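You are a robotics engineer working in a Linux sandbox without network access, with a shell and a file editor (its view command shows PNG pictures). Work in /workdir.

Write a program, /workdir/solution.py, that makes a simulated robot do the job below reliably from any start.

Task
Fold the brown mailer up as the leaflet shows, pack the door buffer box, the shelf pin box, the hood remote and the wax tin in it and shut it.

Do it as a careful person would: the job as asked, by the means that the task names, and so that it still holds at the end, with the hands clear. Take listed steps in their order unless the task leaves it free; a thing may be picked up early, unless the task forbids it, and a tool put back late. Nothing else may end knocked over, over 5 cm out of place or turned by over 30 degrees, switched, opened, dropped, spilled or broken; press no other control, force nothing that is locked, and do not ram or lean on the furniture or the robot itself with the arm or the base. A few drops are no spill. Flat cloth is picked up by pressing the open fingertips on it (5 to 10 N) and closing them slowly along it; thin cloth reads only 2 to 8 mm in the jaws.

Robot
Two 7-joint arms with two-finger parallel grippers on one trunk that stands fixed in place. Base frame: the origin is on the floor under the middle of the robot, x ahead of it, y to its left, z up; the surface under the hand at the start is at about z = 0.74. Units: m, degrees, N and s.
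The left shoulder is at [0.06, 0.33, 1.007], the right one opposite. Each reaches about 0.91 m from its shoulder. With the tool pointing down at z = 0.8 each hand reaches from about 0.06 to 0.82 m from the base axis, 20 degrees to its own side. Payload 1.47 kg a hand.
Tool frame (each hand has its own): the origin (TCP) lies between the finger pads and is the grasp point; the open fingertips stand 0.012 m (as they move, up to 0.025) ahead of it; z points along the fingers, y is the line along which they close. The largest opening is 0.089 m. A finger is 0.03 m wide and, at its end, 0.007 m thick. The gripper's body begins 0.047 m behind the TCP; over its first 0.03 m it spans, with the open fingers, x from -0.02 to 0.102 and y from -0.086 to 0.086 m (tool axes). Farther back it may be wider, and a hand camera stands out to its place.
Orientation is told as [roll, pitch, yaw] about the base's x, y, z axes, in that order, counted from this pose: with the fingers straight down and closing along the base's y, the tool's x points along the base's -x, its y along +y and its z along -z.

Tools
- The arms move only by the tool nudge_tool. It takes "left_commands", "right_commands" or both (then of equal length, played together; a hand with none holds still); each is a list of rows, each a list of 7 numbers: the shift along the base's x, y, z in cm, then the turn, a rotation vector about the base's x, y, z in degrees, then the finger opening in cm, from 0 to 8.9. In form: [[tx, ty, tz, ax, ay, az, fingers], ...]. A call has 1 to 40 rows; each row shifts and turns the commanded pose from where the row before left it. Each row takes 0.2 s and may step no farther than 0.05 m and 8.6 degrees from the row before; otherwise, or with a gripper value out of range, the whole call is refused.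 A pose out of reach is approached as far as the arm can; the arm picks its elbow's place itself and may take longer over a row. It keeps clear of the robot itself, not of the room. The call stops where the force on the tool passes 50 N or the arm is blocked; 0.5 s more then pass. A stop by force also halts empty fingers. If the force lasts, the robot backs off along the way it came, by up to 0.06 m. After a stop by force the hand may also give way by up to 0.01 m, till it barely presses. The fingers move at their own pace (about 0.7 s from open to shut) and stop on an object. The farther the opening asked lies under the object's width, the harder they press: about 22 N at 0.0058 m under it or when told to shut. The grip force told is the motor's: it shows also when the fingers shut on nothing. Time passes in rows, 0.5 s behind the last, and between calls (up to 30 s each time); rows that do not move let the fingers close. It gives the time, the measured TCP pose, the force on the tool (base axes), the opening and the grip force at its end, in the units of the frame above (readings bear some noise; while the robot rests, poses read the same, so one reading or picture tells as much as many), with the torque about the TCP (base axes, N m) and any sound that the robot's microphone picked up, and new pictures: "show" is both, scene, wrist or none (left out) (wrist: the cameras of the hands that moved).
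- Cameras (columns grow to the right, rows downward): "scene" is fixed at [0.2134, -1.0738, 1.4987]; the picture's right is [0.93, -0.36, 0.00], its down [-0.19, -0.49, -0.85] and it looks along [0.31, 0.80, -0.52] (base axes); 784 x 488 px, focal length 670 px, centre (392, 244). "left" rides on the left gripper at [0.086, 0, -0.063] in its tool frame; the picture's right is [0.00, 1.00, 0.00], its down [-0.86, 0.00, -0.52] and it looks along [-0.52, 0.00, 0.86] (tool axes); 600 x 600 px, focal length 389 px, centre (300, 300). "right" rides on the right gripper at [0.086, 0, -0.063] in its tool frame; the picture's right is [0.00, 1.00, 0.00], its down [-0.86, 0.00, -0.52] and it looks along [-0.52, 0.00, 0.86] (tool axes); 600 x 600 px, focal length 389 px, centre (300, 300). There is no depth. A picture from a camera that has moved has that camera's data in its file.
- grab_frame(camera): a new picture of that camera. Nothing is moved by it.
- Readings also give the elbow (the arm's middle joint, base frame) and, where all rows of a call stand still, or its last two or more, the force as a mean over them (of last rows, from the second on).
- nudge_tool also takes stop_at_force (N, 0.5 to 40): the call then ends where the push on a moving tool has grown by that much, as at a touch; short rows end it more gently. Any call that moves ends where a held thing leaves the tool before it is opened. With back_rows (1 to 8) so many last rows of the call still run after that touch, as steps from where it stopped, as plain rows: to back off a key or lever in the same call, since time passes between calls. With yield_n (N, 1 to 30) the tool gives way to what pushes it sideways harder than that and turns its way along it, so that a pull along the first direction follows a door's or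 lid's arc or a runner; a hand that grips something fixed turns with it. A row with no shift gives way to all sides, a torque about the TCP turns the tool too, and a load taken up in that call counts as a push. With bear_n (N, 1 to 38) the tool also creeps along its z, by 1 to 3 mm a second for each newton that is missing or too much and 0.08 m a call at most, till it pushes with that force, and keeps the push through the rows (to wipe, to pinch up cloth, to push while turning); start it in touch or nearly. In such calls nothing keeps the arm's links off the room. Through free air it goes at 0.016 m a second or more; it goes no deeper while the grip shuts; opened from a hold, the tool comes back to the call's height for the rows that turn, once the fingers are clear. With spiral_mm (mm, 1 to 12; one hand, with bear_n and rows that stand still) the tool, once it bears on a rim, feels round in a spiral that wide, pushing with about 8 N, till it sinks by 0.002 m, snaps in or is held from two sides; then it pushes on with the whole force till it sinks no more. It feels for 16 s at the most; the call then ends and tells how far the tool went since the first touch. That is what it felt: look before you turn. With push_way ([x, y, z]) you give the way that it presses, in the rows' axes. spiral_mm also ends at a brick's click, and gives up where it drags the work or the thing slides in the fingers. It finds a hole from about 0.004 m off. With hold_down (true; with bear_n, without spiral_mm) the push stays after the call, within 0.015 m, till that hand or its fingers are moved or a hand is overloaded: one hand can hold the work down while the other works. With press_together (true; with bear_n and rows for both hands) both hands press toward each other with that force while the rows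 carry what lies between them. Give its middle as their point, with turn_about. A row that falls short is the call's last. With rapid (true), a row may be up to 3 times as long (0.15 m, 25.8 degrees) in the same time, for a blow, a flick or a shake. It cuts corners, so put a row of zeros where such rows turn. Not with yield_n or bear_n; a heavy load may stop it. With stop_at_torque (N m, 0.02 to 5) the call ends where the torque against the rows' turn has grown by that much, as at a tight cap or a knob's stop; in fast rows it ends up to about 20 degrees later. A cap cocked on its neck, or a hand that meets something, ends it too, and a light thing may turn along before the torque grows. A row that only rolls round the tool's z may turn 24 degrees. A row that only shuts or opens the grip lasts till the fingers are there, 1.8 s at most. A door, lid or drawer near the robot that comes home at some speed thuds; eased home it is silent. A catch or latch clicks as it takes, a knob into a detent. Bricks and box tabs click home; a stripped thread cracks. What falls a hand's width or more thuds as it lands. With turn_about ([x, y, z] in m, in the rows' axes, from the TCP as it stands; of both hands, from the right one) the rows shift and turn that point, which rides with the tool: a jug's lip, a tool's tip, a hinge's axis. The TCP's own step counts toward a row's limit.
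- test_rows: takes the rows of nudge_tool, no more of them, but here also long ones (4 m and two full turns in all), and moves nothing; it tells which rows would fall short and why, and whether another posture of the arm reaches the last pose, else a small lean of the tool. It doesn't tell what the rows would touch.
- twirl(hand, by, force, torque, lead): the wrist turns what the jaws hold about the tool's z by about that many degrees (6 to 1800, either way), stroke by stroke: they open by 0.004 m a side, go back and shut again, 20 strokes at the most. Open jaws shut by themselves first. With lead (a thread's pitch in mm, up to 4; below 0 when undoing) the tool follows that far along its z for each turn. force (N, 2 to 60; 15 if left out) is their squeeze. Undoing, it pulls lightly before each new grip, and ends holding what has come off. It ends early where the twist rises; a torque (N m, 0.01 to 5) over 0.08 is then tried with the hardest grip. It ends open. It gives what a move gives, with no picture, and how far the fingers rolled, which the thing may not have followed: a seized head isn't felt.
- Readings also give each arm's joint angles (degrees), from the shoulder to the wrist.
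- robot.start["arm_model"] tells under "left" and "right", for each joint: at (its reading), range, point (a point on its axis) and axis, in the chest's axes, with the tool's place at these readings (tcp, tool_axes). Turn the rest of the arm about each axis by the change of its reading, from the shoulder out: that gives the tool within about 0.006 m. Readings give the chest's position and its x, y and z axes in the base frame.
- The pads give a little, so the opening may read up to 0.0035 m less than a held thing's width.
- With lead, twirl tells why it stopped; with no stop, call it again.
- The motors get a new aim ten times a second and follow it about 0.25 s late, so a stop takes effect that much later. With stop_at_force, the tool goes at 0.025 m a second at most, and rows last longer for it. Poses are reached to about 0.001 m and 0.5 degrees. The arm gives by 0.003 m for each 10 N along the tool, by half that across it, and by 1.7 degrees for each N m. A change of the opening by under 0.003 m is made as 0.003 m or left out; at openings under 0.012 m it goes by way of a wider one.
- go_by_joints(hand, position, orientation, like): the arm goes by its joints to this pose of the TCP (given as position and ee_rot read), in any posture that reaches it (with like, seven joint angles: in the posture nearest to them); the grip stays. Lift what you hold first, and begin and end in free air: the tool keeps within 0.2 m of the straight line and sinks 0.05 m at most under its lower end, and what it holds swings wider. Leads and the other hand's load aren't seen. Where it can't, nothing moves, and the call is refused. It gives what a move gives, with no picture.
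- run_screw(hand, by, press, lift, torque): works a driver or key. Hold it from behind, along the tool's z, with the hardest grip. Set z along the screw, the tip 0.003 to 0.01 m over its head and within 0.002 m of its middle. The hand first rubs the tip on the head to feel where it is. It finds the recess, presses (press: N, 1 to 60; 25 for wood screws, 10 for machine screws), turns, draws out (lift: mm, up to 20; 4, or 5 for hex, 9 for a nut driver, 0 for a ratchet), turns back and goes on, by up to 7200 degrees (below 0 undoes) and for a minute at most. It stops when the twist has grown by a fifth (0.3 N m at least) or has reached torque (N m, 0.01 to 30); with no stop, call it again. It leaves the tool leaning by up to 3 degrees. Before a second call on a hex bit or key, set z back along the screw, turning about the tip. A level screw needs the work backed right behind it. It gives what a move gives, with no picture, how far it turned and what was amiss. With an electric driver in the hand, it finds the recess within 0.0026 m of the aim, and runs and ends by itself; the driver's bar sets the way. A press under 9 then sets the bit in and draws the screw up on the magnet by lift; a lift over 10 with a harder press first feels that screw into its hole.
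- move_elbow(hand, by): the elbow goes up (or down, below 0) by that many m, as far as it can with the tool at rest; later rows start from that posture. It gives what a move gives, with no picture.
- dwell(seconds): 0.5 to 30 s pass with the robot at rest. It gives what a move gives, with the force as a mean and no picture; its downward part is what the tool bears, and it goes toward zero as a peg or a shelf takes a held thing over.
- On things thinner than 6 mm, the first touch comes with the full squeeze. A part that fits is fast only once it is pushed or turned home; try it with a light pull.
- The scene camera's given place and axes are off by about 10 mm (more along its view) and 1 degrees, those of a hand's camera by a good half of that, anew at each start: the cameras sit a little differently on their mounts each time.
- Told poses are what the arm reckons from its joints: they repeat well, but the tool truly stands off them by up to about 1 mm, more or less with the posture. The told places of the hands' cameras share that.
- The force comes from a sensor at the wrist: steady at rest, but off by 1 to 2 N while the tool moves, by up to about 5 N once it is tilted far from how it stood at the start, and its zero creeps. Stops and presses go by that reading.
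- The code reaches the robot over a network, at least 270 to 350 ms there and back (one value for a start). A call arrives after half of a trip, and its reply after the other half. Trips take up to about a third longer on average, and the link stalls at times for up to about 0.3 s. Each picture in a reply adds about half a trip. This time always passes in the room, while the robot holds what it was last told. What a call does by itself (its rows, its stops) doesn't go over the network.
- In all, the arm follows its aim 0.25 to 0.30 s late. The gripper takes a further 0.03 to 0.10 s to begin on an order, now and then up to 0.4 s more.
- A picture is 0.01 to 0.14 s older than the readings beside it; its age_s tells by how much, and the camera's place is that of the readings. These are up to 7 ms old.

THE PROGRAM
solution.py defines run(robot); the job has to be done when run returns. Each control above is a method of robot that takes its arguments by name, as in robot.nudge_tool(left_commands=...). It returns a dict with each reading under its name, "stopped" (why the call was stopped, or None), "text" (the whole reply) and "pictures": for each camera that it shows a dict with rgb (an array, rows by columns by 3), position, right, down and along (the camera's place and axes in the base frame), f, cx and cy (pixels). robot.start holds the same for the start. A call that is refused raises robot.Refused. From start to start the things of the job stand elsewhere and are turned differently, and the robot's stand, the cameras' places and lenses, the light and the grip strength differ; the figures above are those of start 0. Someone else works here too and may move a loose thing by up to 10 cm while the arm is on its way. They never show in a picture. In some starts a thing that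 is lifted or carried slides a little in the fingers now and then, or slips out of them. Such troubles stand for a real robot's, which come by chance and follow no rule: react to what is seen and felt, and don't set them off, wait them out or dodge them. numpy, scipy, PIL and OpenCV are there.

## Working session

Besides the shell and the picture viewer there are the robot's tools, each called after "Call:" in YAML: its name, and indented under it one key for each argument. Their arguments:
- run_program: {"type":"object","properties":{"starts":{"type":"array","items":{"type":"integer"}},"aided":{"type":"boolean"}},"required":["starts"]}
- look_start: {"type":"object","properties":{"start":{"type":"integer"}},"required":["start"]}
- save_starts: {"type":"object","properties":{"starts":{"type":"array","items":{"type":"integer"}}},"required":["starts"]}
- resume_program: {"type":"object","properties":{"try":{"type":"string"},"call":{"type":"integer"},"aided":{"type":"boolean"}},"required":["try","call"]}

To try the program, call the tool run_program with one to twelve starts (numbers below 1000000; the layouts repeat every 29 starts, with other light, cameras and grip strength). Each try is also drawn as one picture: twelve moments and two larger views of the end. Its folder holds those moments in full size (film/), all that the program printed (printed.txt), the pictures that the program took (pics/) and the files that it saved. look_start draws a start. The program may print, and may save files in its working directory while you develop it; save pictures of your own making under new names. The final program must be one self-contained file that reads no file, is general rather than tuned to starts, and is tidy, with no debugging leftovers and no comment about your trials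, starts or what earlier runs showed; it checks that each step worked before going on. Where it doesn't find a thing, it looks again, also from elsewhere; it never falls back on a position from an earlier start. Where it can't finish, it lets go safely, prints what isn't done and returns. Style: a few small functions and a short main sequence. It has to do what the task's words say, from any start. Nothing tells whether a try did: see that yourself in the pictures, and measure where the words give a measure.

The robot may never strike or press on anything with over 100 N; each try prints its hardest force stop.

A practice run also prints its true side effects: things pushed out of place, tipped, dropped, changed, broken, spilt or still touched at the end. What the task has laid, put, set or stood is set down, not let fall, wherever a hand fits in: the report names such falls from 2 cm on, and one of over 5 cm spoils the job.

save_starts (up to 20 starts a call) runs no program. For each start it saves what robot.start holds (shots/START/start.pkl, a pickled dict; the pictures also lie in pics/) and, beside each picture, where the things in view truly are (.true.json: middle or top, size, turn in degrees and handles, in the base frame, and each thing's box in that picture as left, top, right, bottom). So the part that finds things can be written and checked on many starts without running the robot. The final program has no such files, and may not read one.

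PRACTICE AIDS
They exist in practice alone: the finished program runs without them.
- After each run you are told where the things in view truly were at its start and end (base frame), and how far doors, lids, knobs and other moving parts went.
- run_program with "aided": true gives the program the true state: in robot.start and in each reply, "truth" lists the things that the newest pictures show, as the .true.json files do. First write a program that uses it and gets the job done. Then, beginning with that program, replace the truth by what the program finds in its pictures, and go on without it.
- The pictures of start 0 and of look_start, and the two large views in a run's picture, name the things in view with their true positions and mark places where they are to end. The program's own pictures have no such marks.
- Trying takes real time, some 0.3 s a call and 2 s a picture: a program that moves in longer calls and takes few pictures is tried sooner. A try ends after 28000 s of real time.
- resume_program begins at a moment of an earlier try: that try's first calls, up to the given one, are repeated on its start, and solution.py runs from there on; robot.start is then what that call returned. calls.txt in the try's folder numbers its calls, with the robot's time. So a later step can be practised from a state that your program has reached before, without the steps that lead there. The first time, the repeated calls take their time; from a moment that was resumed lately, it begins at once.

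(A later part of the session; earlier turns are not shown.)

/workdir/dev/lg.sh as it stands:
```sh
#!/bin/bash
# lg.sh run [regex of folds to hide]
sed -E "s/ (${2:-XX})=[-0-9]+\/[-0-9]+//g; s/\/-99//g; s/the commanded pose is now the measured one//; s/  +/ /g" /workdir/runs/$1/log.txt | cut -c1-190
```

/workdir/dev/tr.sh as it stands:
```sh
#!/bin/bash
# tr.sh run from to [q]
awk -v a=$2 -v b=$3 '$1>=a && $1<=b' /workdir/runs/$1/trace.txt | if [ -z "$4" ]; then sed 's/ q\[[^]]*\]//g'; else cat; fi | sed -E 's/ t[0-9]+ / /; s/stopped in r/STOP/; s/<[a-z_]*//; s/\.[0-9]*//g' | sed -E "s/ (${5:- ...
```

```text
start 650: the program ran to its end; ended at 1463 s after 571 calls; force stops 1, the hardest at 57 N; side effects: none; picture: runs/090_start650/film.png
truly, at the start (base frame, m): brown mailer middle [0.524, 0.02, 0.741], turned -84.0 degrees; door buffer box middle [0.565, -0.295, 0.748], turned 115.0 degrees; brown mailer inside top [0.528, 0.02, 0.743], turned -84.0 degrees; shelf pin box middle [0.659, 0.27, 0.749], turned 62.0 degrees; hood remote middle [0.778, -0.258, 0.748], turned 92.0 degrees; wax tin middle [0.596, 0.382, 0.749], turned -95.0 degrees; brown mailer left front ear middle [0.423, 0.131, 0.741], turned to -0.0 degrees (shut 90.0, open 0.0); brown mailer left wall top middle [0.507, 0.184, 0.741], turned to 0.0 degrees (shut 90.0, open 0.0); brown mailer left inner wall middle [0.504, 0.218, 0.741], turned to 0.0 degrees (shut 90.0, open 0.0); brown mailer left outer wall middle [0.511, 0.149, 0.741], turned to -0.0 degrees (shut 90.0, open 0.0); brown mailer right front ear middle [0.448, -0.11, 0.741], turned to -0.0 degrees (shut 90.0, open 0.0); brown mailer right inner wall middle [0.545, -0.178, 0.741], turned to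 0.0 degrees (shut 90.0, open 0.0); brown mailer right wall top middle [0.541, -0.144, 0.741], turned to 0.0 degrees (shut 90.0, open 0.0); brown mailer right outer wall middle [0.538, -0.109, 0.741], turned to -0.0 degrees (shut 90.0, open 0.0); brown mailer front wall middle [0.434, 0.011, 0.741], turned to 0.0 degrees (shut 90.0, open 0.0); brown mailer left back ear middle [0.6, 0.15, 0.741], turned to 0.0 degrees (shut 90.0, open 0.0)
truly, at the end (base frame, m): brown mailer middle [0.456, -0.066, 0.741], turned -93.0 degrees; hood remote middle [0.455, 0.002, 0.751], turned -93.0 degrees; brown mailer right wall top middle [0.451, -0.162, 0.804], turned to 93.7 degrees (shut 90.0, open 0.0); brown mailer right outer wall middle [0.451, -0.165, 0.773], turned to 89.6 degrees (shut 90.0, open 0.0); brown mailer right lid wing middle [0.452, -0.154, 0.779], turned to 89.0 degrees (shut 90.0, open 0.0); brown mailer right inner wall middle [0.452, -0.158, 0.773], turned to 85.7 degrees (shut 90.0, open 0.0); brown mailer left lid wing middle [0.461, 0.043, 0.809], turned to -15.3 degrees (shut 90.0, open 0.0); brown mailer lid middle [0.457, -0.066, 0.803], turned to 90.9 degrees (shut 90.0, open 0.0); brown mailer left inner wall middle [0.466, 0.128, 0.761], turned to 23.1 degrees (shut 90.0, open 0.0); brown mailer tuck flap middle [0.4, -0.064, 0.773], turned to 88.7 degrees (shut 90.0, open 0.0); brown mailer front wall middle [0.397, -0.063, 0.773], turned to 88.6 degrees (shut 90.0, open 0.0); brown mailer back wall middle [0.515, -0.069, 0.773], turned to 91.0 degrees (shut 90.0, open 0.0); brown mailer left front ear middle [0.425, 0.043, 0.772], turned to 60.9 degrees (shut 90.0, open 0.0); brown mailer left back ear middle [0.497, 0.039, 0.771], turned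 to 60.6 degrees (shut 90.0, open 0.0); brown mailer left wall top middle [0.465, 0.098, 0.745], turned to 2.8 degrees (shut 90.0, open 0.0); brown mailer left outer wall middle [0.463, 0.063, 0.743], turned to 3.1 degrees (shut 90.0, open 0.0)
truly, parts that move: brown mailer left front ear turns from 90 (shut) to 0 (open) degrees: -0 at the start, -2.2 to 133.1 on the way, 60.9 at the end; brown mailer left wall top turns from 90 (shut) to 0 (open) degrees: 0 at the start, -0.7 to 14.8 on the way, 2.8 at the end; brown mailer left inner wall turns from 90 (shut) to 0 (open) degrees: 0 at the start, 0 to 46.8 on the way, 23.1 at the end; brown mailer left outer wall turns from 90 (shut) to 0 (open) degrees: -0 at the start, -0.1 to 7 on the way, 3.1 at the end; brown mailer right front ear turns from 90 (shut) to 0 (open) degrees: -0 at the start, -2.2 to 135.4 on the way, 89.5 at the end; brown mailer right inner wall turns from 90 (shut) to 0 (open) degrees: 0 at the start, 0 to 109.5 on the way, 85.7 at the end; brown mailer right wall top turns from 90 (shut) to 0 (open) degrees: 0 at the start, -0.8 to 97.5 on the way, 93.7 at the end; brown mailer right outer wall turns from 90 (shut) to 0 (open) degrees: -0 at the start, -0.1 to 90.4 on the way, 89.6 at the end
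DONE

start 651: the program ran to its end; ended at 1130 s after 441 calls; force stops 0; side effects: none; picture: runs/090_start651/film.png
truly, at the start (base frame, m): brown mailer middle [0.584, -0.102, 0.741], turned -63.0 degrees; door buffer box middle [0.666, -0.427, 0.748], turned -109.0 degrees; brown mailer inside top [0.587, -0.101, 0.743], turned -63.0 degrees; shelf pin box middle [0.567, 0.193, 0.749], turned -73.0 degrees; hood remote middle [0.521, -0.466, 0.748], turned -118.0 degrees; wax tin middle [0.717, 0.163, 0.749], turned 145.0 degrees; brown mailer right front ear middle [0.559, -0.251, 0.741], turned to -0.0 degrees (shut 90.0, open 0.0); brown mailer front wall middle [0.503, -0.143, 0.741], turned to 0.0 degrees (shut 90.0, open 0.0); brown mailer left front ear middle [0.449, -0.035, 0.741], turned to -0.0 degrees (shut 90.0, open 0.0); brown mailer left inner wall middle [0.494, 0.075, 0.741], turned to 0.0 degrees (shut 90.0, open 0.0); brown mailer left wall top middle [0.509, 0.045, 0.741], turned to 0.0 degrees (shut 90.0, open 0.0); brown mailer left outer wall middle [0.525, 0.014, 0.741], turned to -0.0 degrees (shut 90.0, open 0.0); brown mailer right outer wall middle [0.642, -0.218, 0.741], turned to -0.0 degrees (shut 90.0, open 0.0); brown mailer right wall top middle [0.658, -0.25, 0.741], turned to 0.0 degrees (shut 90.0, open 0.0); brown mailer right inner wall middle [0.674, -0.28, 0.741], turned to 0.0 degrees (shut 90.0, open 0.0); brown mailer left back ear middle [0.609, 0.046, 0.741], turned to 0.0 degrees (shut 90.0, open 0.0)
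truly, at the end (base frame, m): brown mailer right wall top middle [0.518, -0.16, 0.804], turned to 92.9 degrees (shut 90.0, open 0.0); brown mailer right outer wall middle [0.518, -0.163, 0.773], turned to 89.6 degrees (shut 90.0, open 0.0); brown mailer right lid wing middle [0.519, -0.152, 0.779], turned to 89.0 degrees (shut 90.0, open 0.0); brown mailer right inner wall middle [0.518, -0.156, 0.773], turned to 86.4 degrees (shut 90.0, open 0.0); brown mailer lid middle [0.519, -0.065, 0.802], turned to 91.0 degrees (shut 90.0, open 0.0); brown mailer left wall top middle [0.519, 0.03, 0.805], turned to 85.8 degrees (shut 90.0, open 0.0); brown mailer tuck flap middle [0.462, -0.065, 0.772], turned to 88.6 degrees (shut 90.0, open 0.0); brown mailer front wall middle [0.459, -0.065, 0.773], turned to 89.4 degrees (shut 90.0, open 0.0); brown mailer back wall middle [0.577, -0.065, 0.773], turned to 91.0 degrees (shut 90.0, open 0.0); brown mailer left outer wall middle [0.519, 0.034, 0.773], turned to 89.6 degrees (shut 90.0, open 0.0); brown mailer left lid wing middle [0.52, 0.022, 0.779], turned to 89.1 degrees (shut 90.0, open 0.0); brown mailer left inner wall middle [0.519, 0.026, 0.774], turned to 93.6 degrees (shut 90.0, open 0.0)
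truly, parts that move: brown mailer right front ear turns from 90 (shut) to 0 (open) degrees: -0 at the start, -2.2 to 138.8 on the way, 89.5 at the end; brown mailer front wall turns from 90 (shut) to 0 (open) degrees: 0 at the start, 0 to 135.9 on the way, 89.4 at the end; brown mailer left front ear turns from 90 (shut) to 0 (open) degrees: -0 at the start, -2.2 to 133.8 on the way, 89.5 at the end; brown mailer left inner wall turns from 90 (shut) to 0 (open) degrees: 0 at the start, 0 to 107.9 on the way, 93.6 at the end; brown mailer left wall top turns from 90 (shut) to 0 (open) degrees: 0 at the start, -0.9 to 98.3 on the way, 85.8 at the end; brown mailer left outer wall turns from 90 (shut) to 0 (open) degrees: -0 at the start, -0 to 90.4 on the way, 89.6 at the end; brown mailer right outer wall turns from 90 (shut) to 0 (open) degrees: -0 at the start, -0.1 to 90.4 on the way, 89.6 at the end; brown mailer right wall top turns from 90 (shut) to 0 (open) degrees: 0 at the start, -0.6 to 99 on the way, 92.9 at the end
DONE

start 652: the program ran to its end; ended at 1246 s after 475 calls; force stops 0; side effects: none; picture: runs/090_start652/film.png
truly, at the start (base frame, m): brown mailer middle [0.575, 0.01, 0.741], turned -73.0 degrees; door buffer box middle [0.695, -0.349, 0.748], turned 75.0 degrees; brown mailer inside top [0.578, 0.011, 0.743], turned -73.0 degrees; shelf pin box middle [0.582, 0.305, 0.749], turned -54.0 degrees; hood remote middle [0.804, -0.167, 0.748], turned 81.0 degrees; wax tin middle [0.742, 0.252, 0.749], turned 157.0 degrees; brown mailer right front ear middle [0.525, -0.132, 0.741], turned to -0.0 degrees (shut 90.0, open 0.0); brown mailer left inner wall middle [0.516, 0.2, 0.741], turned to 0.0 degrees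 (shut 90.0, open 0.0); brown mailer left front ear middle [0.454, 0.099, 0.741], turned to -0.0 degrees (shut 90.0, open 0.0); brown mailer front wall middle [0.488, -0.017, 0.741], turned to 0.0 degrees (shut 90.0, open 0.0); brown mailer left wall top middle [0.526, 0.167, 0.741], turned to 0.0 degrees (shut 90.0, open 0.0); brown mailer left outer wall middle [0.536, 0.134, 0.741], turned to -0.0 degrees (shut 90.0, open 0.0); brown mailer right outer wall middle [0.613, -0.115, 0.741], turned to -0.0 degrees (shut 90.0, open 0.0); brown mailer right wall top middle [0.623, -0.148, 0.741], turned to 0.0 degrees (shut 90.0, open 0.0); brown mailer right inner wall middle [0.633, -0.181, 0.741], turned to 0.0 degrees (shut 90.0, open 0.0); brown mailer left back ear middle [0.624, 0.152, 0.741], turned to 0.0 degrees (shut 90.0, open 0.0)
truly, at the end (base frame, m): brown mailer middle [0.521, 0.0, 0.741], turned -86.0 degrees; brown mailer right wall top middle [0.527, -0.095, 0.804], turned to 93.0 degrees (shut 90.0, open 0.0); brown mailer right outer wall middle [0.528, -0.099, 0.773], turned to 89.6 degrees (shut 90.0, open 0.0); brown mailer right lid wing middle [0.528, -0.088, 0.779], turned to 89.0 degrees (shut 90.0, open 0.0); brown mailer right inner wall middle [0.527, -0.092, 0.773], turned to 86.3 degrees (shut 90.0, open 0.0); brown mailer lid middle [0.522, 0.0, 0.802], turned to 91.5 degrees (shut 90.0, open 0.0); brown mailer left wall top middle [0.515, 0.095, 0.804], turned to 91.1 degrees (shut 90.0, open 0.0); brown mailer front wall middle [0.462, -0.004, 0.773], turned to 89.5 degrees (shut 90.0, open 0.0); brown mailer tuck flap middle [0.465, -0.004, 0.772], turned to 88.1 degrees (shut 90.0, open 0.0); brown mailer back wall middle [0.58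, 0.003, 0.773], turned to 90.7 degrees (shut 90.0, open 0.0); brown mailer left lid wing middle [0.516, 0.087, 0.779], turned to 89.0 degrees (shut 90.0, open 0.0); brown mailer left outer wall middle [0.515, 0.098, 0.773], turned to 89.6 degrees (shut 90.0, open 0.0); brown mailer left inner wall middle [0.515, 0.091, 0.773], turned to 88.2 degrees (shut 90.0, open 0.0)
truly, parts that move: brown mailer right front ear turns from 90 (shut) to 0 (open) degrees: -0 at the start, -1.4 to 136.9 on the way, 89.5 at the end; brown mailer left inner wall turns from 90 (shut) to 0 (open) degrees: 0 at the start, 0 to 108.8 on the way, 88.2 at the end; brown mailer left front ear turns from 90 (shut) to 0 (open) degrees: -0 at the start, -1.4 to 138.3 on the way, 89.5 at the end; brown mailer front wall turns from 90 (shut) to 0 (open) degrees: 0 at the start, 0 to 135.1 on the way, 89.5 at the end; brown mailer left wall top turns from 90 (shut) to 0 (open) degrees: 0 at the start, -0.8 to 98.3 on the way, 91.1 at the end; brown mailer left outer wall turns from 90 (shut) to 0 (open) degrees: -0 at the start, -0.1 to 90.4 on the way, 89.6 at the end; brown mailer right outer wall turns from 90 (shut) to 0 (open) degrees: -0 at the start, -0.1 to 90.4 on the way, 89.6 at the end; brown mailer right wall top turns from 90 (shut) to 0 (open) degrees: 0 at the start, -0.9 to 98.2 on the way, 93 at the end
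DONE

start 654: the program ran to its end; ended at 1095 s after 434 calls; force stops 0; side effects: none; picture: runs/090_start654/film.png
truly, at the start (base frame, m): brown mailer middle [0.562, 0.023, 0.741], turned -72.0 degrees; door buffer box middle [0.764, -0.176, 0.748], turned 61.0 degrees; brown mailer inside top [0.566, 0.025, 0.743], turned -72.0 degrees; shelf pin box middle [0.61, 0.279, 0.749], turned -60.0 degrees; hood remote middle [0.669, -0.3, 0.748], turned 103.0 degrees; wax tin middle [0.808, 0.278, 0.749], turned -30.0 degrees; brown mailer right front ear middle [0.514, -0.119, 0.741], turned to -0.0 degrees (shut 90.0, open 0.0); brown mailer left inner wall middle [0.501, 0.213, 0.741], turned to 0.0 degrees (shut 90.0, open 0.0); brown mailer left wall top middle [0.511, 0.18, 0.741], turned to 0.0 degrees (shut 90.0, open 0.0); brown mailer front wall middle [0.476, -0.004, 0.741], turned to 0.0 degrees (shut 90.0, open 0.0); brown mailer left front ear middle [0.44, 0.112, 0.741], turned to -0.0 degrees (shut 90.0, open 0.0); brown mailer right outer wall middle [0.602, -0.1, 0.741], turned to -0.0 degrees (shut 90.0, open 0.0); brown mailer right wall top middle [0.612, -0.133, 0.741], turned to 0.0 degrees (shut 90.0, open 0.0); brown mailer left outer wall middle [0.522, 0.147, 0.741], turned to -0.0 degrees (shut 90.0, open 0.0); brown mailer right inner wall middle [0.623, -0.166, 0.741], turned to 0.0 degrees (shut 90.0, open 0.0); brown mailer left back ear middle [0.61, 0.166, 0.741], turned to 0.0 degrees (shut 90.0, open 0.0)
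truly, at the end (base frame, m): brown mailer right wall top middle [0.52, -0.1, 0.804], turned to 93.1 degrees (shut 90.0, open 0.0); brown mailer right outer wall middle [0.52, -0.103, 0.773], turned to 89.6 degrees (shut 90.0, open 0.0); brown mailer right lid wing middle [0.52, -0.092, 0.779], turned to 89.0 degrees (shut 90.0, open 0.0); brown mailer right inner wall middle [0.519, -0.096, 0.773], turned to 86.3 degrees (shut 90.0, open 0.0); brown mailer lid middle [0.517, -0.005, 0.802], turned to 91.5 degrees (shut 90.0, open 0.0); brown mailer left wall top middle [0.512, 0.09, 0.805], turned to 87.9 degrees (shut 90.0, open 0.0); brown mailer tuck flap middle [0.46, -0.007, 0.772], turned to 88.1 degrees (shut 90.0, open 0.0); brown mailer front wall middle [0.457, -0.007, 0.773], turned to 89.5 degrees (shut 90.0, open 0.0); brown mailer back wall middle [0.575, -0.003, 0.773], turned to 90.5 degrees (shut 90.0, open 0.0); brown mailer left lid wing middle [0.514, 0.082, 0.779], turned to 89.0 degrees (shut 90.0, open 0.0); brown mailer left outer wall middle [0.512, 0.094, 0.773], turned to 89.6 degrees (shut 90.0, open 0.0); brown mailer left inner wall middle [0.512, 0.086, 0.774], turned to 91.4 degrees (shut 90.0, open 0.0)
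truly, parts that move: brown mailer right front ear turns from 90 (shut) to 0 (open) degrees: -0 at the start, -1.9 to 136 on the way, 89.5 at the end; brown mailer left inner wall turns from 90 (shut) to 0 (open) degrees: 0 at the start, 0 to 108.6 on the way, 91.4 at the end; brown mailer left wall top turns from 90 (shut) to 0 (open) degrees: 0 at the start, -0.8 to 98.2 on the way, 87.9 at the end; brown mailer front wall turns from 90 (shut) to 0 (open) degrees: 0 at the start, 0 to 135.7 on the way, 89.5 at the end; brown mailer left front ear turns from 90 (shut) to 0 (open) degrees: -0 at the start, -1.9 to 135.5 on the way, 89.5 at the end; brown mailer right outer wall turns from 90 (shut) to 0 (open) degrees: -0 at the start, -0.1 to 90.4 on the way, 89.6 at the end; brown mailer right wall top turns from 90 (shut) to 0 (open) degrees: 0 at the start, -0.8 to 98.9 on the way, 93.1 at the end; brown mailer left outer wall turns from 90 (shut) to 0 (open) degrees: -0 at the start, -0.1 to 90.4 on the way, 89.6 at the end
DONE

start 655: the program ran to its end; ended at 1215 s after 475 calls; force stops 0; side effects: none; picture: runs/090_start655/film.png
truly, at the start (base frame, m): brown mailer middle [0.547, -0.216, 0.741], turned -76.0 degrees; door buffer box middle [0.802, -0.386, 0.748], turned 34.0 degrees; brown mailer inside top [0.551, -0.215, 0.743], turned -76.0 degrees; shelf pin box middle [0.544, 0.235, 0.749], turned 167.0 degrees; hood remote middle [0.62, -0.505, 0.748], turned 174.0 degrees; wax tin middle [0.713, 0.024, 0.749], turned 47.0 degrees; brown mailer right front ear middle [0.49, -0.355, 0.741], turned to -0.0 degrees (shut 90.0, open 0.0); brown mailer front wall middle [0.46, -0.237, 0.741], turned to 0.0 degrees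 (shut 90.0, open 0.0); brown mailer left inner wall middle [0.499, -0.022, 0.741], turned to 0.0 degrees (shut 90.0, open 0.0); brown mailer left wall top middle [0.508, -0.056, 0.741], turned to 0.0 degrees (shut 90.0, open 0.0); brown mailer right outer wall middle [0.578, -0.342, 0.741], turned to -0.0 degrees (shut 90.0, open 0.0); brown mailer left outer wall middle [0.516, -0.089, 0.741], turned to -0.0 degrees (shut 90.0, open 0.0); brown mailer right wall top middle [0.587, -0.376, 0.741], turned to 0.0 degrees (shut 90.0, open 0.0); brown mailer left front ear middle [0.432, -0.119, 0.741], turned to -0.0 degrees (shut 90.0, open 0.0); brown mailer right inner wall middle [0.595, -0.409, 0.741], turned to 0.0 degrees (shut 90.0, open 0.0); brown mailer left back ear middle [0.605, -0.077, 0.741], turned to 0.0 degrees (shut 90.0, open 0.0)
truly, at the end (base frame, m): brown mailer right wall top middle [0.486, -0.16, 0.804], turned to 93.2 degrees (shut 90.0, open 0.0); brown mailer right outer wall middle [0.486, -0.163, 0.773], turned to 89.6 degrees (shut 90.0, open 0.0); brown mailer right lid wing middle [0.486, -0.152, 0.779], turned to 89.0 degrees (shut 90.0, open 0.0); brown mailer right inner wall middle [0.486, -0.156, 0.773], turned to 86.1 degrees (shut 90.0, open 0.0); brown mailer lid middle [0.485, -0.065, 0.803], turned to 91.1 degrees (shut 90.0, open 0.0); brown mailer left wall top middle [0.483, 0.03, 0.804], turned to 90.6 degrees (shut 90.0, open 0.0); brown mailer tuck flap middle [0.428, -0.066, 0.772], turned to 88.5 degrees (shut 90.0, open 0.0); brown mailer front wall middle [0.425, -0.066, 0.773], turned to 89.4 degrees (shut 90.0, open 0.0); brown mailer back wall middle [0.543, -0.064, 0.773], turned to 90.9 degrees (shut 90.0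, open 0.0); brown mailer left lid wing middle [0.484, 0.022, 0.779], turned to 89.0 degrees (shut 90.0, open 0.0); brown mailer left outer wall middle [0.483, 0.034, 0.773], turned to 89.6 degrees (shut 90.0, open 0.0); brown mailer left inner wall middle [0.483, 0.026, 0.773], turned to 88.8 degrees (shut 90.0, open 0.0)
truly, parts that move: brown mailer right front ear turns from 90 (shut) to 0 (open) degrees: -0 at the start, -2.1 to 135.8 on the way, 89.5 at the end; brown mailer front wall turns from 90 (shut) to 0 (open) degrees: 0 at the start, 0 to 135.9 on the way, 89.4 at the end; brown mailer left inner wall turns from 90 (shut) to 0 (open) degrees: 0 at the start, 0 to 108.8 on the way, 88.8 at the end; brown mailer left wall top turns from 90 (shut) to 0 (open) degrees: 0 at the start, -1 to 98.1 on the way, 90.6 at the end; brown mailer right outer wall turns from 90 (shut) to 0 (open) degrees: -0 at the start, -0.1 to 90.4 on the way, 89.6 at the end; brown mailer left outer wall turns from 90 (shut) to 0 (open) degrees: -0 at the start, -0 to 90.4 on the way, 89.6 at the end; brown mailer right wall top turns from 90 (shut) to 0 (open) degrees: 0 at the start, -0.9 to 98.1 on the way, 93.2 at the end; brown mailer left front ear turns from 90 (shut) to 0 (open) degrees: -0 at the start, -2.1 to 136 on the way, 89.5 at the end
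DONE

start 656: the program ran to its end; ended at 1245 s after 492 calls; force stops 0; side effects: none; picture: runs/090_start656/film.png
truly, at the start (base frame, m): brown mailer middle [0.571, -0.023, 0.741], turned -108.0 degrees; door buffer box middle [0.865, -0.226, 0.748], turned -99.0 degrees; brown mailer inside top [0.575, -0.024, 0.743], turned -108.0 degrees; shelf pin box middle [0.531, 0.276, 0.749], turned 168.0 degrees; hood remote middle [0.458, -0.359, 0.748], turned -60.0 degrees; wax tin middle [0.804, 0.167, 0.749], turned -153.0 degrees; brown mailer right front ear middle [0.448, -0.11, 0.741], turned to -0.0 degrees (shut 90.0, open 0.0); brown mailer right inner wall middle [0.508, -0.212, 0.741], turned to 0.0 degrees (shut 90.0, open 0.0); brown mailer right wall top middle [0.519, -0.18, 0.741], turned to 0.0 degrees (shut 90.0, open 0.0); brown mailer right outer wall middle [0.53, -0.146, 0.741], turned to -0.0 degrees (shut 90.0, open 0.0); brown mailer right back ear middle [0.617, -0.166, 0.741], turned to 0.0 degrees (shut 90.0, open 0.0); brown mailer front wall middle [0.485, 0.005, 0.741], turned to 0.0 degrees (shut 90.0, open 0.0); brown mailer left front ear middle [0.525, 0.12, 0.741], turned to -0.0 degrees (shut 90.0, open 0.0); brown mailer back wall middle [0.657, -0.052, 0.741], turned to -0.0 degrees (shut 90.0, open 0.0); brown mailer right lid wing middle [0.707, -0.185, 0.741], turned to 0.0 degrees (shut 90.0, open 0.0); brown mailer left outer wall middle [0.612, 0.1, 0.741], turned to -0.0 degrees (shut 90.0, open 0.0)
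truly, at the end (base frame, m): brown mailer right wall top middle [0.483, -0.121, 0.804], turned to 93.3 degrees (shut 90.0, open 0.0); brown mailer right outer wall middle [0.483, -0.124, 0.773], turned to 89.6 degrees (shut 90.0, open 0.0); brown mailer right lid wing middle [0.484, -0.113, 0.779], turned to 89.0 degrees (shut 90.0, open 0.0); brown mailer right inner wall middle [0.484, -0.117, 0.773], turned to 86.0 degrees (shut 90.0, open 0.0); brown mailer lid middle [0.488, -0.025, 0.802], turned to 91.2 degrees (shut 90.0, open 0.0); brown mailer left wall top middle [0.491, 0.07, 0.805], turned to 89.8 degrees (shut 90.0, open 0.0); brown mailer front wall middle [0.428, -0.023, 0.773], turned to 89.2 degrees (shut 90.0, open 0.0); brown mailer tuck flap middle [0.431, -0.023, 0.772], turned to 88.4 degrees (shut 90.0, open 0.0); brown mailer back wall middle [0.546, -0.028, 0.773], turned to 91.1 degrees (shut 90.0, open 0.0); brown mailer left outer wall middle [0.491, 0.073, 0.773], turned to 89.6 degrees (shut 90.0, open 0.0); brown mailer left lid wing middle [0.491, 0.062, 0.779], turned to 89.1 degrees (shut 90.0, open 0.0); brown mailer left inner wall middle [0.491, 0.066, 0.774], turned to 89.6 degrees (shut 90.0, open 0.0)
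truly, parts that move: brown mailer right front ear turns from 90 (shut) to 0 (open) degrees: -0 at the start, -1.3 to 137.4 on the way, 89.5 at the end; brown mailer right inner wall turns from 90 (shut) to 0 (open) degrees: 0 at the start, 0 to 108.6 on the way, 86 at the end; brown mailer right wall top turns from 90 (shut) to 0 (open) degrees: 0 at the start, -0.8 to 98.3 on the way, 93.3 at the end; brown mailer right outer wall turns from 90 (shut) to 0 (open) degrees: -0 at the start, -0 to 90.4 on the way, 89.6 at the end; brown mailer right back ear turns from 90 (shut) to 0 (open) degrees: 0 at the start, -1.1 to 133.6 on the way, 89.5 at the end; brown mailer front wall turns from 90 (shut) to 0 (open) degrees: 0 at the start, 0 to 135.1 on the way, 89.2 at the end; brown mailer left front ear turns from 90 (shut) to 0 (open) degrees: -0 at the start, -1.3 to 136.1 on the way, 89.5 at the end; brown mailer back wall turns from 90 (shut) to 0 (open) degrees: -0 at the start, -0 to 91.1 on the way, 91.1 at the end
DONE

start 661: the program ran to its end; ended at 1181 s after 462 calls; force stops 0; side effects: none; picture: runs/090_start661/film.png
truly, at the start (base frame, m): brown mailer middle [0.543, 0.103, 0.741], turned -79.0 degrees; door buffer box middle [0.524, -0.201, 0.748], turned -140.0 degrees; brown mailer inside top [0.547, 0.104, 0.743], turned -79.0 degrees; shelf pin box middle [0.624, 0.334, 0.749], turned 20.0 degrees; hood remote middle [0.763, -0.087, 0.748], turned -176.0 degrees; wax tin middle [0.784, 0.284, 0.749], turned -162.0 degrees; brown mailer right front ear middle [0.477, -0.033, 0.741], turned to -0.0 degrees (shut 90.0, open 0.0); brown mailer right inner wall middle [0.579, -0.093, 0.741], turned to 0.0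 degrees (shut 90.0, open 0.0); brown mailer left front ear middle [0.433, 0.206, 0.741], turned to -0.0 degrees (shut 90.0, open 0.0); brown mailer right wall top middle [0.573, -0.059, 0.741], turned to 0.0 degrees (shut 90.0, open 0.0); brown mailer right outer wall middle [0.567, -0.025, 0.741], turned to -0.0 degrees (shut 90.0, open 0.0); brown mailer left inner wall middle [0.506, 0.299, 0.741], turned to 0.0 degrees (shut 90.0, open 0.0); brown mailer left wall top middle [0.512, 0.265, 0.741], turned to 0.0 degrees (shut 90.0, open 0.0); brown mailer left outer wall middle [0.519, 0.231, 0.741], turned to -0.0 degrees (shut 90.0, open 0.0); brown mailer front wall middle [0.454, 0.086, 0.741], turned to 0.0 degrees (shut 90.0, open 0.0); brown mailer right back ear middle [0.653, 0.0, 0.741], turned to 0.0 degrees (shut 90.0, open 0.0)
truly, at the end (base frame, m): brown mailer right wall top middle [0.503, -0.047, 0.804], turned to 93.6 degrees (shut 90.0, open 0.0); brown mailer right outer wall middle [0.503, -0.05, 0.773], turned to 89.6 degrees (shut 90.0, open 0.0); brown mailer right lid wing middle [0.503, -0.039, 0.779], turned to 89.0 degrees (shut 90.0, open 0.0); brown mailer right inner wall middle [0.503, -0.043, 0.773], turned to 85.8 degrees (shut 90.0, open 0.0); brown mailer lid middle [0.497, 0.049, 0.802], turned to 90.9 degrees (shut 90.0, open 0.0); brown mailer left wall top middle [0.491, 0.144, 0.804], turned to 92.7 degrees (shut 90.0, open 0.0); brown mailer tuck flap middle [0.441, 0.045, 0.772], turned to 88.7 degrees (shut 90.0, open 0.0); brown mailer front wall middle [0.438, 0.045, 0.773], turned to 89.2 degrees (shut 90.0, open 0.0); brown mailer back wall middle [0.555, 0.052, 0.773], turned to 91.2 degrees (shut 90.0, open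 0.0); brown mailer left outer wall middle [0.491, 0.147, 0.773], turned to 89.6 degrees (shut 90.0, open 0.0); brown mailer left lid wing middle [0.492, 0.135, 0.779], turned to 90.2 degrees (shut 90.0, open 0.0); brown mailer left inner wall middle [0.491, 0.14, 0.773], turned to 86.7 degrees (shut 90.0, open 0.0)
truly, parts that move: brown mailer right front ear turns from 90 (shut) to 0 (open) degrees: -0 at the start, -1.7 to 135.6 on the way, 89.5 at the end; brown mailer right inner wall turns from 90 (shut) to 0 (open) degrees: 0 at the start, 0 to 108.9 on the way, 85.8 at the end; brown mailer left front ear turns from 90 (shut) to 0 (open) degrees: -0 at the start, -1.7 to 134.7 on the way, 89.5 at the end; brown mailer right wall top turns from 90 (shut) to 0 (open) degrees: 0 at the start, -0.7 to 98.4 on the way, 93.6 at the end; brown mailer right outer wall turns from 90 (shut) to 0 (open) degrees: -0 at the start, -0.1 to 90.4 on the way, 89.6 at the end; brown mailer left inner wall turns from 90 (shut) to 0 (open) degrees: 0 at the start, 0 to 108.4 on the way, 86.7 at the end; brown mailer left wall top turns from 90 (shut) to 0 (open) degrees: 0 at the start, -0.5 to 98.9 on the way, 92.7 at the end; brown mailer left outer wall turns from 90 (shut) to 0 (open) degrees: -0 at the start, -0 to 90.4 on the way, 89.6 at the end
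DONE

start 663: the program ran to its end; ended at 1382 s after 523 calls; force stops 0; side effects: none; picture: runs/090_start663/film.png
truly, at the start (base frame, m): brown mailer middle [0.648, 0.06, 0.741], turned 92.0 degrees; door buffer box middle [0.532, -0.242, 0.748], turned -153.0 degrees; brown mailer inside top [0.644, 0.06, 0.743], turned 92.0 degrees; shelf pin box middle [0.495, 0.293, 0.749], turned 57.0 degrees; hood remote middle [0.737, -0.273, 0.748], turned -176.0 degrees; wax tin middle [0.809, 0.214, 0.749], turned 173.0 degrees; brown mailer right lid wing middle [0.465, 0.165, 0.741], turned to 0.0 degrees (shut 90.0, open 0.0); brown mailer right back ear middle [0.555, 0.178, 0.741], turned to 0.0 degrees (shut 90.0, open 0.0); brown mailer right wall top middle [0.643, 0.224, 0.741], turned to 0.0 degrees (shut 90.0, open 0.0); brown mailer right outer wall middle [0.644, 0.19, 0.741], turned to -0.0 degrees (shut 90.0, open 0.0); brown mailer lid middle [0.468, 0.054, 0.741], turned to -0.0 degrees (shut 90.0, open 0.0); brown mailer right inner wall middle [0.642, 0.259, 0.741], turned to 0.0 degrees (shut 90.0, open 0.0); brown mailer back wall middle [0.557, 0.057, 0.741], turned to -0.0 degrees (shut 90.0, open 0.0); brown mailer tuck flap middle [0.383, 0.052, 0.741], turned to -0.0 degrees (shut 90.0, open 0.0); brown mailer right front ear middle [0.733, 0.183, 0.741], turned to -0.0 degrees (shut 90.0, open 0.0); brown mailer left lid wing middle [0.471, -0.056, 0.741], turned to 0.0 degrees (shut 90.0, open 0.0)
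truly, at the end (base frame, m): brown mailer right wall top middle [0.487, -0.045, 0.804], turned to 93.7 degrees (shut 90.0, open 0.0); brown mailer right outer wall middle [0.487, -0.048, 0.773], turned to 89.6 degrees (shut 90.0, open 0.0); brown mailer right lid wing middle [0.487, -0.037, 0.779], turned to 89.0 degrees (shut 90.0, open 0.0); brown mailer right inner wall middle [0.487, -0.041, 0.773], turned to 85.6 degrees (shut 90.0, open 0.0); brown mailer lid middle [0.487, 0.05, 0.803], turned to 90.9 degrees (shut 90.0, open 0.0); brown mailer left wall top middle [0.488, 0.145, 0.804], turned to 92.4 degrees (shut 90.0, open 0.0); brown mailer tuck flap middle [0.431, 0.051, 0.772], turned to 88.8 degrees (shut 90.0, open 0.0); brown mailer front wall middle [0.428, 0.051, 0.773], turned to 89.3 degrees (shut 90.0, open 0.0); brown mailer back wall middle [0.546, 0.05, 0.773], turned to 91.1 degrees (shut 90.0, open 0.0); brown mailer left lid wing middle [0.488, 0.138, 0.779], turned to 89.0 degrees (shut 90.0, open 0.0); brown mailer left outer wall middle [0.488, 0.149, 0.773], turned to 89.6 degrees (shut 90.0, open 0.0); brown mailer left inner wall middle [0.488, 0.142, 0.773], turned to 87.0 degrees (shut 90.0, open 0.0)
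truly, parts that move: brown mailer right lid wing turns from 90 (shut) to 0 (open) degrees: 0 at the start, -1.8 to 165.7 on the way, 89 at the end; brown mailer right back ear turns from 90 (shut) to 0 (open) degrees: 0 at the start, -1 to 133.7 on the way, 89.5 at the end; brown mailer right wall top turns from 90 (shut) to 0 (open) degrees: 0 at the start, -0.8 to 98.2 on the way, 93.7 at the end; brown mailer right outer wall turns from 90 (shut) to 0 (open) degrees: -0 at the start, -0.1 to 90.4 on the way, 89.6 at the end; brown mailer lid turns from 90 (shut) to 0 (open) degrees: -0 at the start, -2.5 to 90.9 on the way, 90.9 at the end; brown mailer right inner wall turns from 90 (shut) to 0 (open) degrees: 0 at the start, 0 to 110.4 on the way, 85.6 at the end; brown mailer back wall turns from 90 (shut) to 0 (open) degrees: -0 at the start, -0 to 91.1 on the way, 91.1 at the end; brown mailer tuck flap turns from 90 (shut) to 0 (open) degrees: -0 at the start, -0.4 to 113.3 on the way, 88.8 at the end
DONE

start 648: the program ran to its end; ended at 1252 s after 481 calls; force stops 0; side effects: none; picture: runs/090_start648/film.png
truly, at the start (base frame, m): brown mailer middle [0.609, -0.166, 0.741], turned -96.0 degrees; door buffer box middle [0.773, -0.427, 0.748], turned 162.0 degrees; brown mailer inside top [0.613, -0.167, 0.743], turned -96.0 degrees; shelf pin box middle [0.7, 0.092, 0.749], turned 55.0 degrees; hood remote middle [0.563, -0.466, 0.748], turned 114.0 degrees; wax tin middle [0.597, 0.164, 0.749], turned -174.0 degrees; brown mailer right front ear middle [0.508, -0.278, 0.741], turned to -0.0 degrees (shut 90.0, open 0.0); brown mailer front wall middle [0.519, -0.157, 0.741], turned to 0.0 degrees (shut 90.0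, open 0.0); brown mailer right outer wall middle [0.596, -0.296, 0.741], turned to -0.0 degrees (shut 90.0, open 0.0); brown mailer right wall top middle [0.592, -0.33, 0.741], turned to 0.0 degrees (shut 90.0, open 0.0); brown mailer right inner wall middle [0.589, -0.364, 0.741], turned to 0.0 degrees (shut 90.0, open 0.0); brown mailer left front ear middle [0.533, -0.037, 0.741], turned to -0.0 degrees (shut 90.0, open 0.0); brown mailer right back ear middle [0.685, -0.296, 0.741], turned to 0.0 degrees (shut 90.0, open 0.0); brown mailer left inner wall middle [0.629, 0.032, 0.741], turned to 0.0 degrees (shut 90.0, open 0.0); brown mailer left wall top middle [0.626, -0.002, 0.741], turned to 0.0 degrees (shut 90.0, open 0.0); brown mailer left outer wall middle [0.622, -0.037, 0.741], turned to -0.0 degrees (shut 90.0, open 0.0)
truly, at the end (base frame, m): brown mailer right wall top middle [0.545, -0.193, 0.804], turned to 92.9 degrees (shut 90.0, open 0.0); brown mailer right outer wall middle [0.545, -0.196, 0.773], turned to 89.6 degrees (shut 90.0, open 0.0); brown mailer right lid wing middle [0.546, -0.185, 0.779], turned to 89.0 degrees (shut 90.0, open 0.0); brown mailer right inner wall middle [0.545, -0.189, 0.773], turned to 86.4 degrees (shut 90.0, open 0.0); brown mailer lid middle [0.547, -0.098, 0.802], turned to 91.3 degrees (shut 90.0, open 0.0); brown mailer left wall top middle [0.547, -0.002, 0.804], turned to 91.0 degrees (shut 90.0, open 0.0); brown mailer tuck flap middle [0.49, -0.097, 0.772], turned to 88.3 degrees (shut 90.0, open 0.0); brown mailer front wall middle [0.487, -0.097, 0.773], turned to 89.5 degrees (shut 90.0, open 0.0); brown mailer back wall middle [0.605, -0.098, 0.773], turned to 90.7 degrees (shut 90.0, open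 0.0); brown mailer left outer wall middle [0.547, 0.001, 0.773], turned to 89.6 degrees (shut 90.0, open 0.0); brown mailer left lid wing middle [0.548, -0.01, 0.779], turned to 89.2 degrees (shut 90.0, open 0.0); brown mailer left inner wall middle [0.547, -0.006, 0.773], turned to 88.4 degrees (shut 90.0, open 0.0)
truly, parts that move: brown mailer right front ear turns from 90 (shut) to 0 (open) degrees: -0 at the start, -1.7 to 138.9 on the way, 89.5 at the end; brown mailer front wall turns from 90 (shut) to 0 (open) degrees: 0 at the start, 0 to 135.5 on the way, 89.5 at the end; brown mailer right outer wall turns from 90 (shut) to 0 (open) degrees: -0 at the start, -0 to 90.4 on the way, 89.6 at the end; brown mailer right wall top turns from 90 (shut) to 0 (open) degrees: 0 at the start, -0.1 to 99 on the way, 92.9 at the end; brown mailer right inner wall turns from 90 (shut) to 0 (open) degrees: 0 at the start, 0 to 108.9 on the way, 86.4 at the end; brown mailer left front ear turns from 90 (shut) to 0 (open) degrees: -0 at the start, -1.7 to 135.6 on the way, 89.5 at the end; brown mailer right back ear turns from 90 (shut) to 0 (open) degrees: 0 at the start, -1.1 to 132.9 on the way, 89.5 at the end; brown mailer left inner wall turns from 90 (shut) to 0 (open) degrees: 0 at the start, 0 to 108.9 on the way, 88.4 at the end
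DONE
```

```bash
cd /workdir; dev/lg.sh 090_start650 'feR|beR|oR|toR|iR' | sed -n '8,60p'
```

```text
== 56 fold_front t=114
#71 F(492.8,20.3,1.9) 0.94 err[ 1.8 0.3 -0.2] f=67/70
== 71 lift_back t=155
#102 F(490.7,20.9,0.9) 0.93 err[ 0.7 -0.1 -0.2] f=8 f=67/77 b=9/0 l=-2
== 102 lift_back t=223
#117 F(489.9,21.1,0.3) 0.89 err[1.9 0.1 0. ] f=67/69 b=27/28 l=3
== 117 fold_back t=261
#131 F(488.6,21.3,-0.2) 0.94 err[ 1.6 0.3 -0.2] f=67/69 b=65/65 l=6
== 131 fold_ears -1 t=295
#151 F(488.1,21.6,-0.3) 0.83 err[ 2.1 0.6 -0.3] f=57/60 b=58/57 l=6
== 151 fold_ears 1 t=356
#169 F(487.2,20.7,-0.1) 0.90 err[ 1.2 -0.3 -0.1] f=56/60 b=57/56 l=3 feL=82/78 beL=78/78
== 169 fold_side -1 t=416
 walls 85/86 85/56 [-0.1 1.7]
 walls 87/86 90/90 [-0.4 1.6]
 walls 87/86 90/90 [-0.3 1.6]
 walls 86/86 88/88 [-0.3 1.7]
 >219 heard: click, click
 roll_in True
#238 F(491.6,18.9,-0.1) 0.96 err[ 1.6 0.9 -0.1] f=87/88 b=89/88 feL=82/73 beL=79/76
== 238 fold_side 1 t=587
 roll_in False
 roll_in False
 roll_in False
 roll_in False
#339 F(492.1,16.6,-0.6) 0.79 err[1.1 1.6 0.4] f=91/90 b=92/91 feL=88 beL=88 oL=98 toL=90/2 iL=90/23
== 339 carry_in hood remote t=802
#362 F(494.5,14.7,0.3) 0.83 err[1.5 0.7 0.3] f=90 b=91/90 feL=85 beL=84/78 oL=101 toL=90/2 iL=90/23
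 in box hood remote 3 [-4.6 64. ] (array([-3.2, 61.4, 11. ]), -90.0, 0)
== 362 carry_in door buffer box t=859
 >371 stopped in row 9 (right hand): the held thing left the tool; 
#379 F(494.6,15.1,0.4) 0.82 err[1.6 1.1 0.4] f=90 b=91/90 feL=84 beL=84/78 oL=103 toL=90/2 iL=90/23
 in box door buffer box 0 [ 82.6 -279.7] (array([ 81.6, -279.7, 8. ]), 155.0, 0)
== 379 carry_in door buffer box t=899
 lowered 3.6
#402 F(494.6,15.0,0.4) 0.82 err[1.6 1. 0.4] f=90 b=91/89 feL=83 beL=83/78 oL=101 toL=90/2 iL=90/23
 in box door buffer box 3 [ -4.4 -55. ] (array([ -4.9, -55. , 11. ]), 0.0, 0)
== 402 carry_in shelf pin box t=952
 >411 stopped in row 18 (left hand): the held thing left the tool; 
 not seen shelf pin box [0.547, 0.295, 0.749]
#423 F(494.5,14.7,0.4) 0.82 err[1.5 0.7 0.4] f=90 b=91/89 feL=83 beL=84/78 oL=102 toL=90/2 iL=90/23
 in box shelf pin box 0 [ 56.4 279.9] (array([ 54.4, 279.9, 9. ]), -36.0, 0)
== 423 carry_in shelf pin box t=1019
 lowered -5.8
#445 F(496.2,14.9,0.4) 0.83 err[1.2 0.9 0.4] f=90 b=90/89 feL=84 beL=83/78 oL=103 toL=90/2 iL=90/23
 not seen hood remote [0.492, 0.076, 0.751]
 in box shelf pin box 3 [32. 5.8] (array([30.8, 4.9, 12. ]), 91.0, 0)
== 445 carry_in wax tin t=1073
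#465 F(496.2,15.2,0.5) 0.81 err[1.2 1.2 0.5] f=90 b=90/89 feL=85 beL=85/78 oL=102 toL=90/2 iL=90/23
 not seen hood remote [0.492, 0.08, 0.751]
 in box wax tin 3 [-22. 4.2] (array([-22.2, 5. , 12. ]), -6.0, 0)
== 465 fold_wing -1 t=1129
 >473 stopped in row 35 (right hand): the force on the tool passed its limit at 57 N (the readings are from after the stop); the commanded pose is now the m
```

```bash
cd /workdir; dev/tr.sh 090_start650 238 275 '' 'feR|beR|oR|toR|iR|l'; echo; dev/tr.sh 090_start644 225 300 '' 'feR|beR|oR|toR|iR|l' | grep -A14 -m1 "come_down"  | head -0; grep -n "fold_side 1" runs/090_start644/log.txt
```

```text
239 travel |L [-14 256 105] F[0 0 -0] w30 |R [-14 -254 105] F[0 -0 0] w30 T[-1 -0] 0 feL=73 beL=76 f=88 b=88
240 come_down |R [-5 -94 81] F[0 -0 0] w0 T[-1 -0] 0 f=88 b=88
241 touch |R [-6 -94 71] F[-0 -0 0] w0 T[-1 -0] 0 f=88 b=88
242 touch STOP |R [-6 -94 65] F[0 -0 0] w0 T[-1 -0] 0 f=88 b=88
243 bear |R [-5 -94 65] F[0 0 25] w0 T[-0 -0] 0 f=88 b=88
244 come_down |L [0 206 28] F[0 0 -0] w60 |r [-5 -94 65] F[2 0 23] w0 T[-0 -0] 0 feL=73 f=88 b=88
245 touch |L [0 206 10] F[-0 0 -0] w60 |r [-5 -94 65] F[2 0 23] w0 T[-0 -0] 0 feL=73 f=88 b=88
246 touch STOP |L [0 206 3] F[0 0 -0] w60 |r [-5 -94 65] F[1 0 23] w0 T[-0 -0] 0 feL=73 f=88 b=88
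247 pry |L [0 206 3] F[-0 1 2] w60 |r [-5 -94 65] F[1 0 23] w0 T[-0 -0] 0 feL=73 f=88 b=88
248 pry |L [0 197 4] F[-0 2 3] w60 |r [-5 -94 65] F[1 0 23] w0 T[-0 -0] 0 beL=76 f=88 b=88
249 pry |L [1 196 3] F[-0 8 3] w62 |r [-5 -94 65] F[1 0 23] w0 T[-0 -0] 0 beL=76 f=88 b=88
250 pry |L [1 196 3] F[-0 10 3] w62 |r [-5 -94 65] F[1 0 23] w0 T[-0 -0] 0 beL=76 f=88 b=88
251 pry |L [0 193 9] F[0 7 -0] w61 |r [-5 -96 64] F[-1 -2 25] w0 T[-1 -3] 0 iL=2 toL=2 beL=76 f=88 b=88
252 pry |L [0 192 15] F[0 9 0] w62 |r [-5 -96 64] F[-0 -2 23] w0 T[-1 -3] 0 iL=5 toL=5 beL=76 f=88 b=88
253 pry |L [0 190 22] F[-0 8 0] w62 |r [-5 -96 64] F[-0 -2 23] w0 T[-1 -3] 0 iL=9 toL=8 beL=76 f=88 b=88
254 pry |L [0 188 28] F[-1 9 1] w62 |r [-5 -96 64] F[-0 -2 23] w0 T[-1 -3] 0 iL=12 toL=11 beL=76 f=88 b=88
255 pry |L [0 184 35] F[-1 8 2] w62 |r [-5 -96 64] F[-0 -2 24] w0 T[-1 -3] 0 iL=15 toL=15 beL=76 f=88 b=88
256 pry |L [0 181 40] F[-2 8 2] w62 |r [-5 -96 64] F[-0 -2 23] w0 T[-1 -3] 0 iL=21 toL=15 beL=76 f=88 b=88
257 pry |L [0 176 47] F[-1 8 4] w62 |r [-5 -96 64] F[-0 -2 24] w0 T[-1 -3] 0 iL=28 toL=15 beL=76 f=88 b=88
258 pry |L [0 171 52] F[-1 7 4] w62 |r [-5 -97 64] F[0 -2 23] w0 T[-1 -3] 0 iL=36 toL=14 beL=76 f=88 b=88
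259 pry |L [0 164 56] F[-2 6 6] w62 |r [-5 -97 64] F[0 -2 23] w0 T[-1 -3] 0 iL=47 toL=11 beL=76 f=88 b=88
260 pry |L [0 173 65] F[-0 0 -0] w60 |r [-5 -96 64] F[-0 -2 23] w0 T[-1 -3] 0 iL=19 f=88 b=88
261 raise_flap |L [-5 203 11] F[0 1 -0] w60 |r [-5 -96 64] F[-0 -2 23] w0 T[-1 -3] 0 iL=19 feL=73 f=88 b=88
262 raise_flap |L [-4 50 105] F[-0 0 -0] w26 |r [-5 -96 64] F[-0 -2 23] w0 T[-1 -3] 0 feL=74 beL=77 f=87 b=88
263 raise_flap |L [-8 195 79] F[-0 0 -0] w0 |r [-5 -96 64] F[-0 -2 23] w0 T[-1 -3] 0 iL=23 toL=2 f=87 b=88
264 iron_top |L [-7 195 79] F[0 0 -0] w0 |r [-5 -96 64] F[-0 -2 23] w0 T[-1 -3] 0 iL=23 toL=2 f=87 b=88
265 iron_top |L [-7 90 66] F[-0 0 -0] w0 |r [-5 -96 64] F[0 -2 23] w0 T[-1 -3] 0 feL=74 beL=77 oL=4 f=87 b=88
266 iron_top |L [-11 88 55] F[-0 0 -0] w0 |r [-5 -96 64] F[0 -2 23] w0 T[-1 -3] 0 feL=74 beL=77 oL=4 f=87 b=88
267 iron_top |L [-7 91 64] F[-0 0 -0] w0 |r [-5 -96 64] F[0 -2 23] w0 T[-1 -3] 0 feL=74 beL=77 oL=4 f=87 b=88
268 iron_top |L [-7 103 61] F[-0 0 -0] w70 |r [-5 -96 64] F[-0 -2 23] w0 T[-1 -3] 0 feL=74 beL=77 oL=4 f=87 b=88
269 roll_in |L [-7 84 15] F[0 0 -0] w35 |r [-5 -96 64] F[0 -1 23] w0 T[0 -3] -0 feL=94 beL=92 oL=4 toL=2 f=88 b=91
270 roll_in |L [-8 92 14] F[-0 -4 -0] w3 |r [-5 -96 64] F[0 -1 23] w0 T[0 -3] -0 feL=88 beL=88 oL=4 toL=2 f=88 b=91
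271 grip |L [-8 92 14] F[-0 -4 -0] w3 |r [-5 -96 64] F[0 -1 23] w0 T[0 -3] -0 feL=88 beL=88 oL=4 toL=2 f=88 b=91
272 roll_in |L [-7 92 13] F[0 -3 13] w3 |r [-5 -96 64] F[0 -1 23] w0 T[0 -3] -0 feL=88 beL=88 oL=4 toL=2 f=89 b=91
273 roll_in |L [-7 92 13] F[1 -4 0] w3 |r [-5 -96 64] F[0 -1 23] w0 T[0 -3] -0 feL=88 beL=88 oL=4 toL=2 f=89 b=91
274 grip |L [-7 92 13] F[-0 0 -0] w38 |r [-5 -96 64] F[0 -1 23] w0 T[0 -3] -0 feL=78 beL=78 oL=4 toL=2 f=89 b=91
275 roll_in |L [-9 95 123] F[-0 0 -0] w38 |r [-5 -96 64] F[0 -1 23] w0 T[0 -3] -0 feL=78 f=89 b=91

34:== 265 fold_side 1 t=689
```

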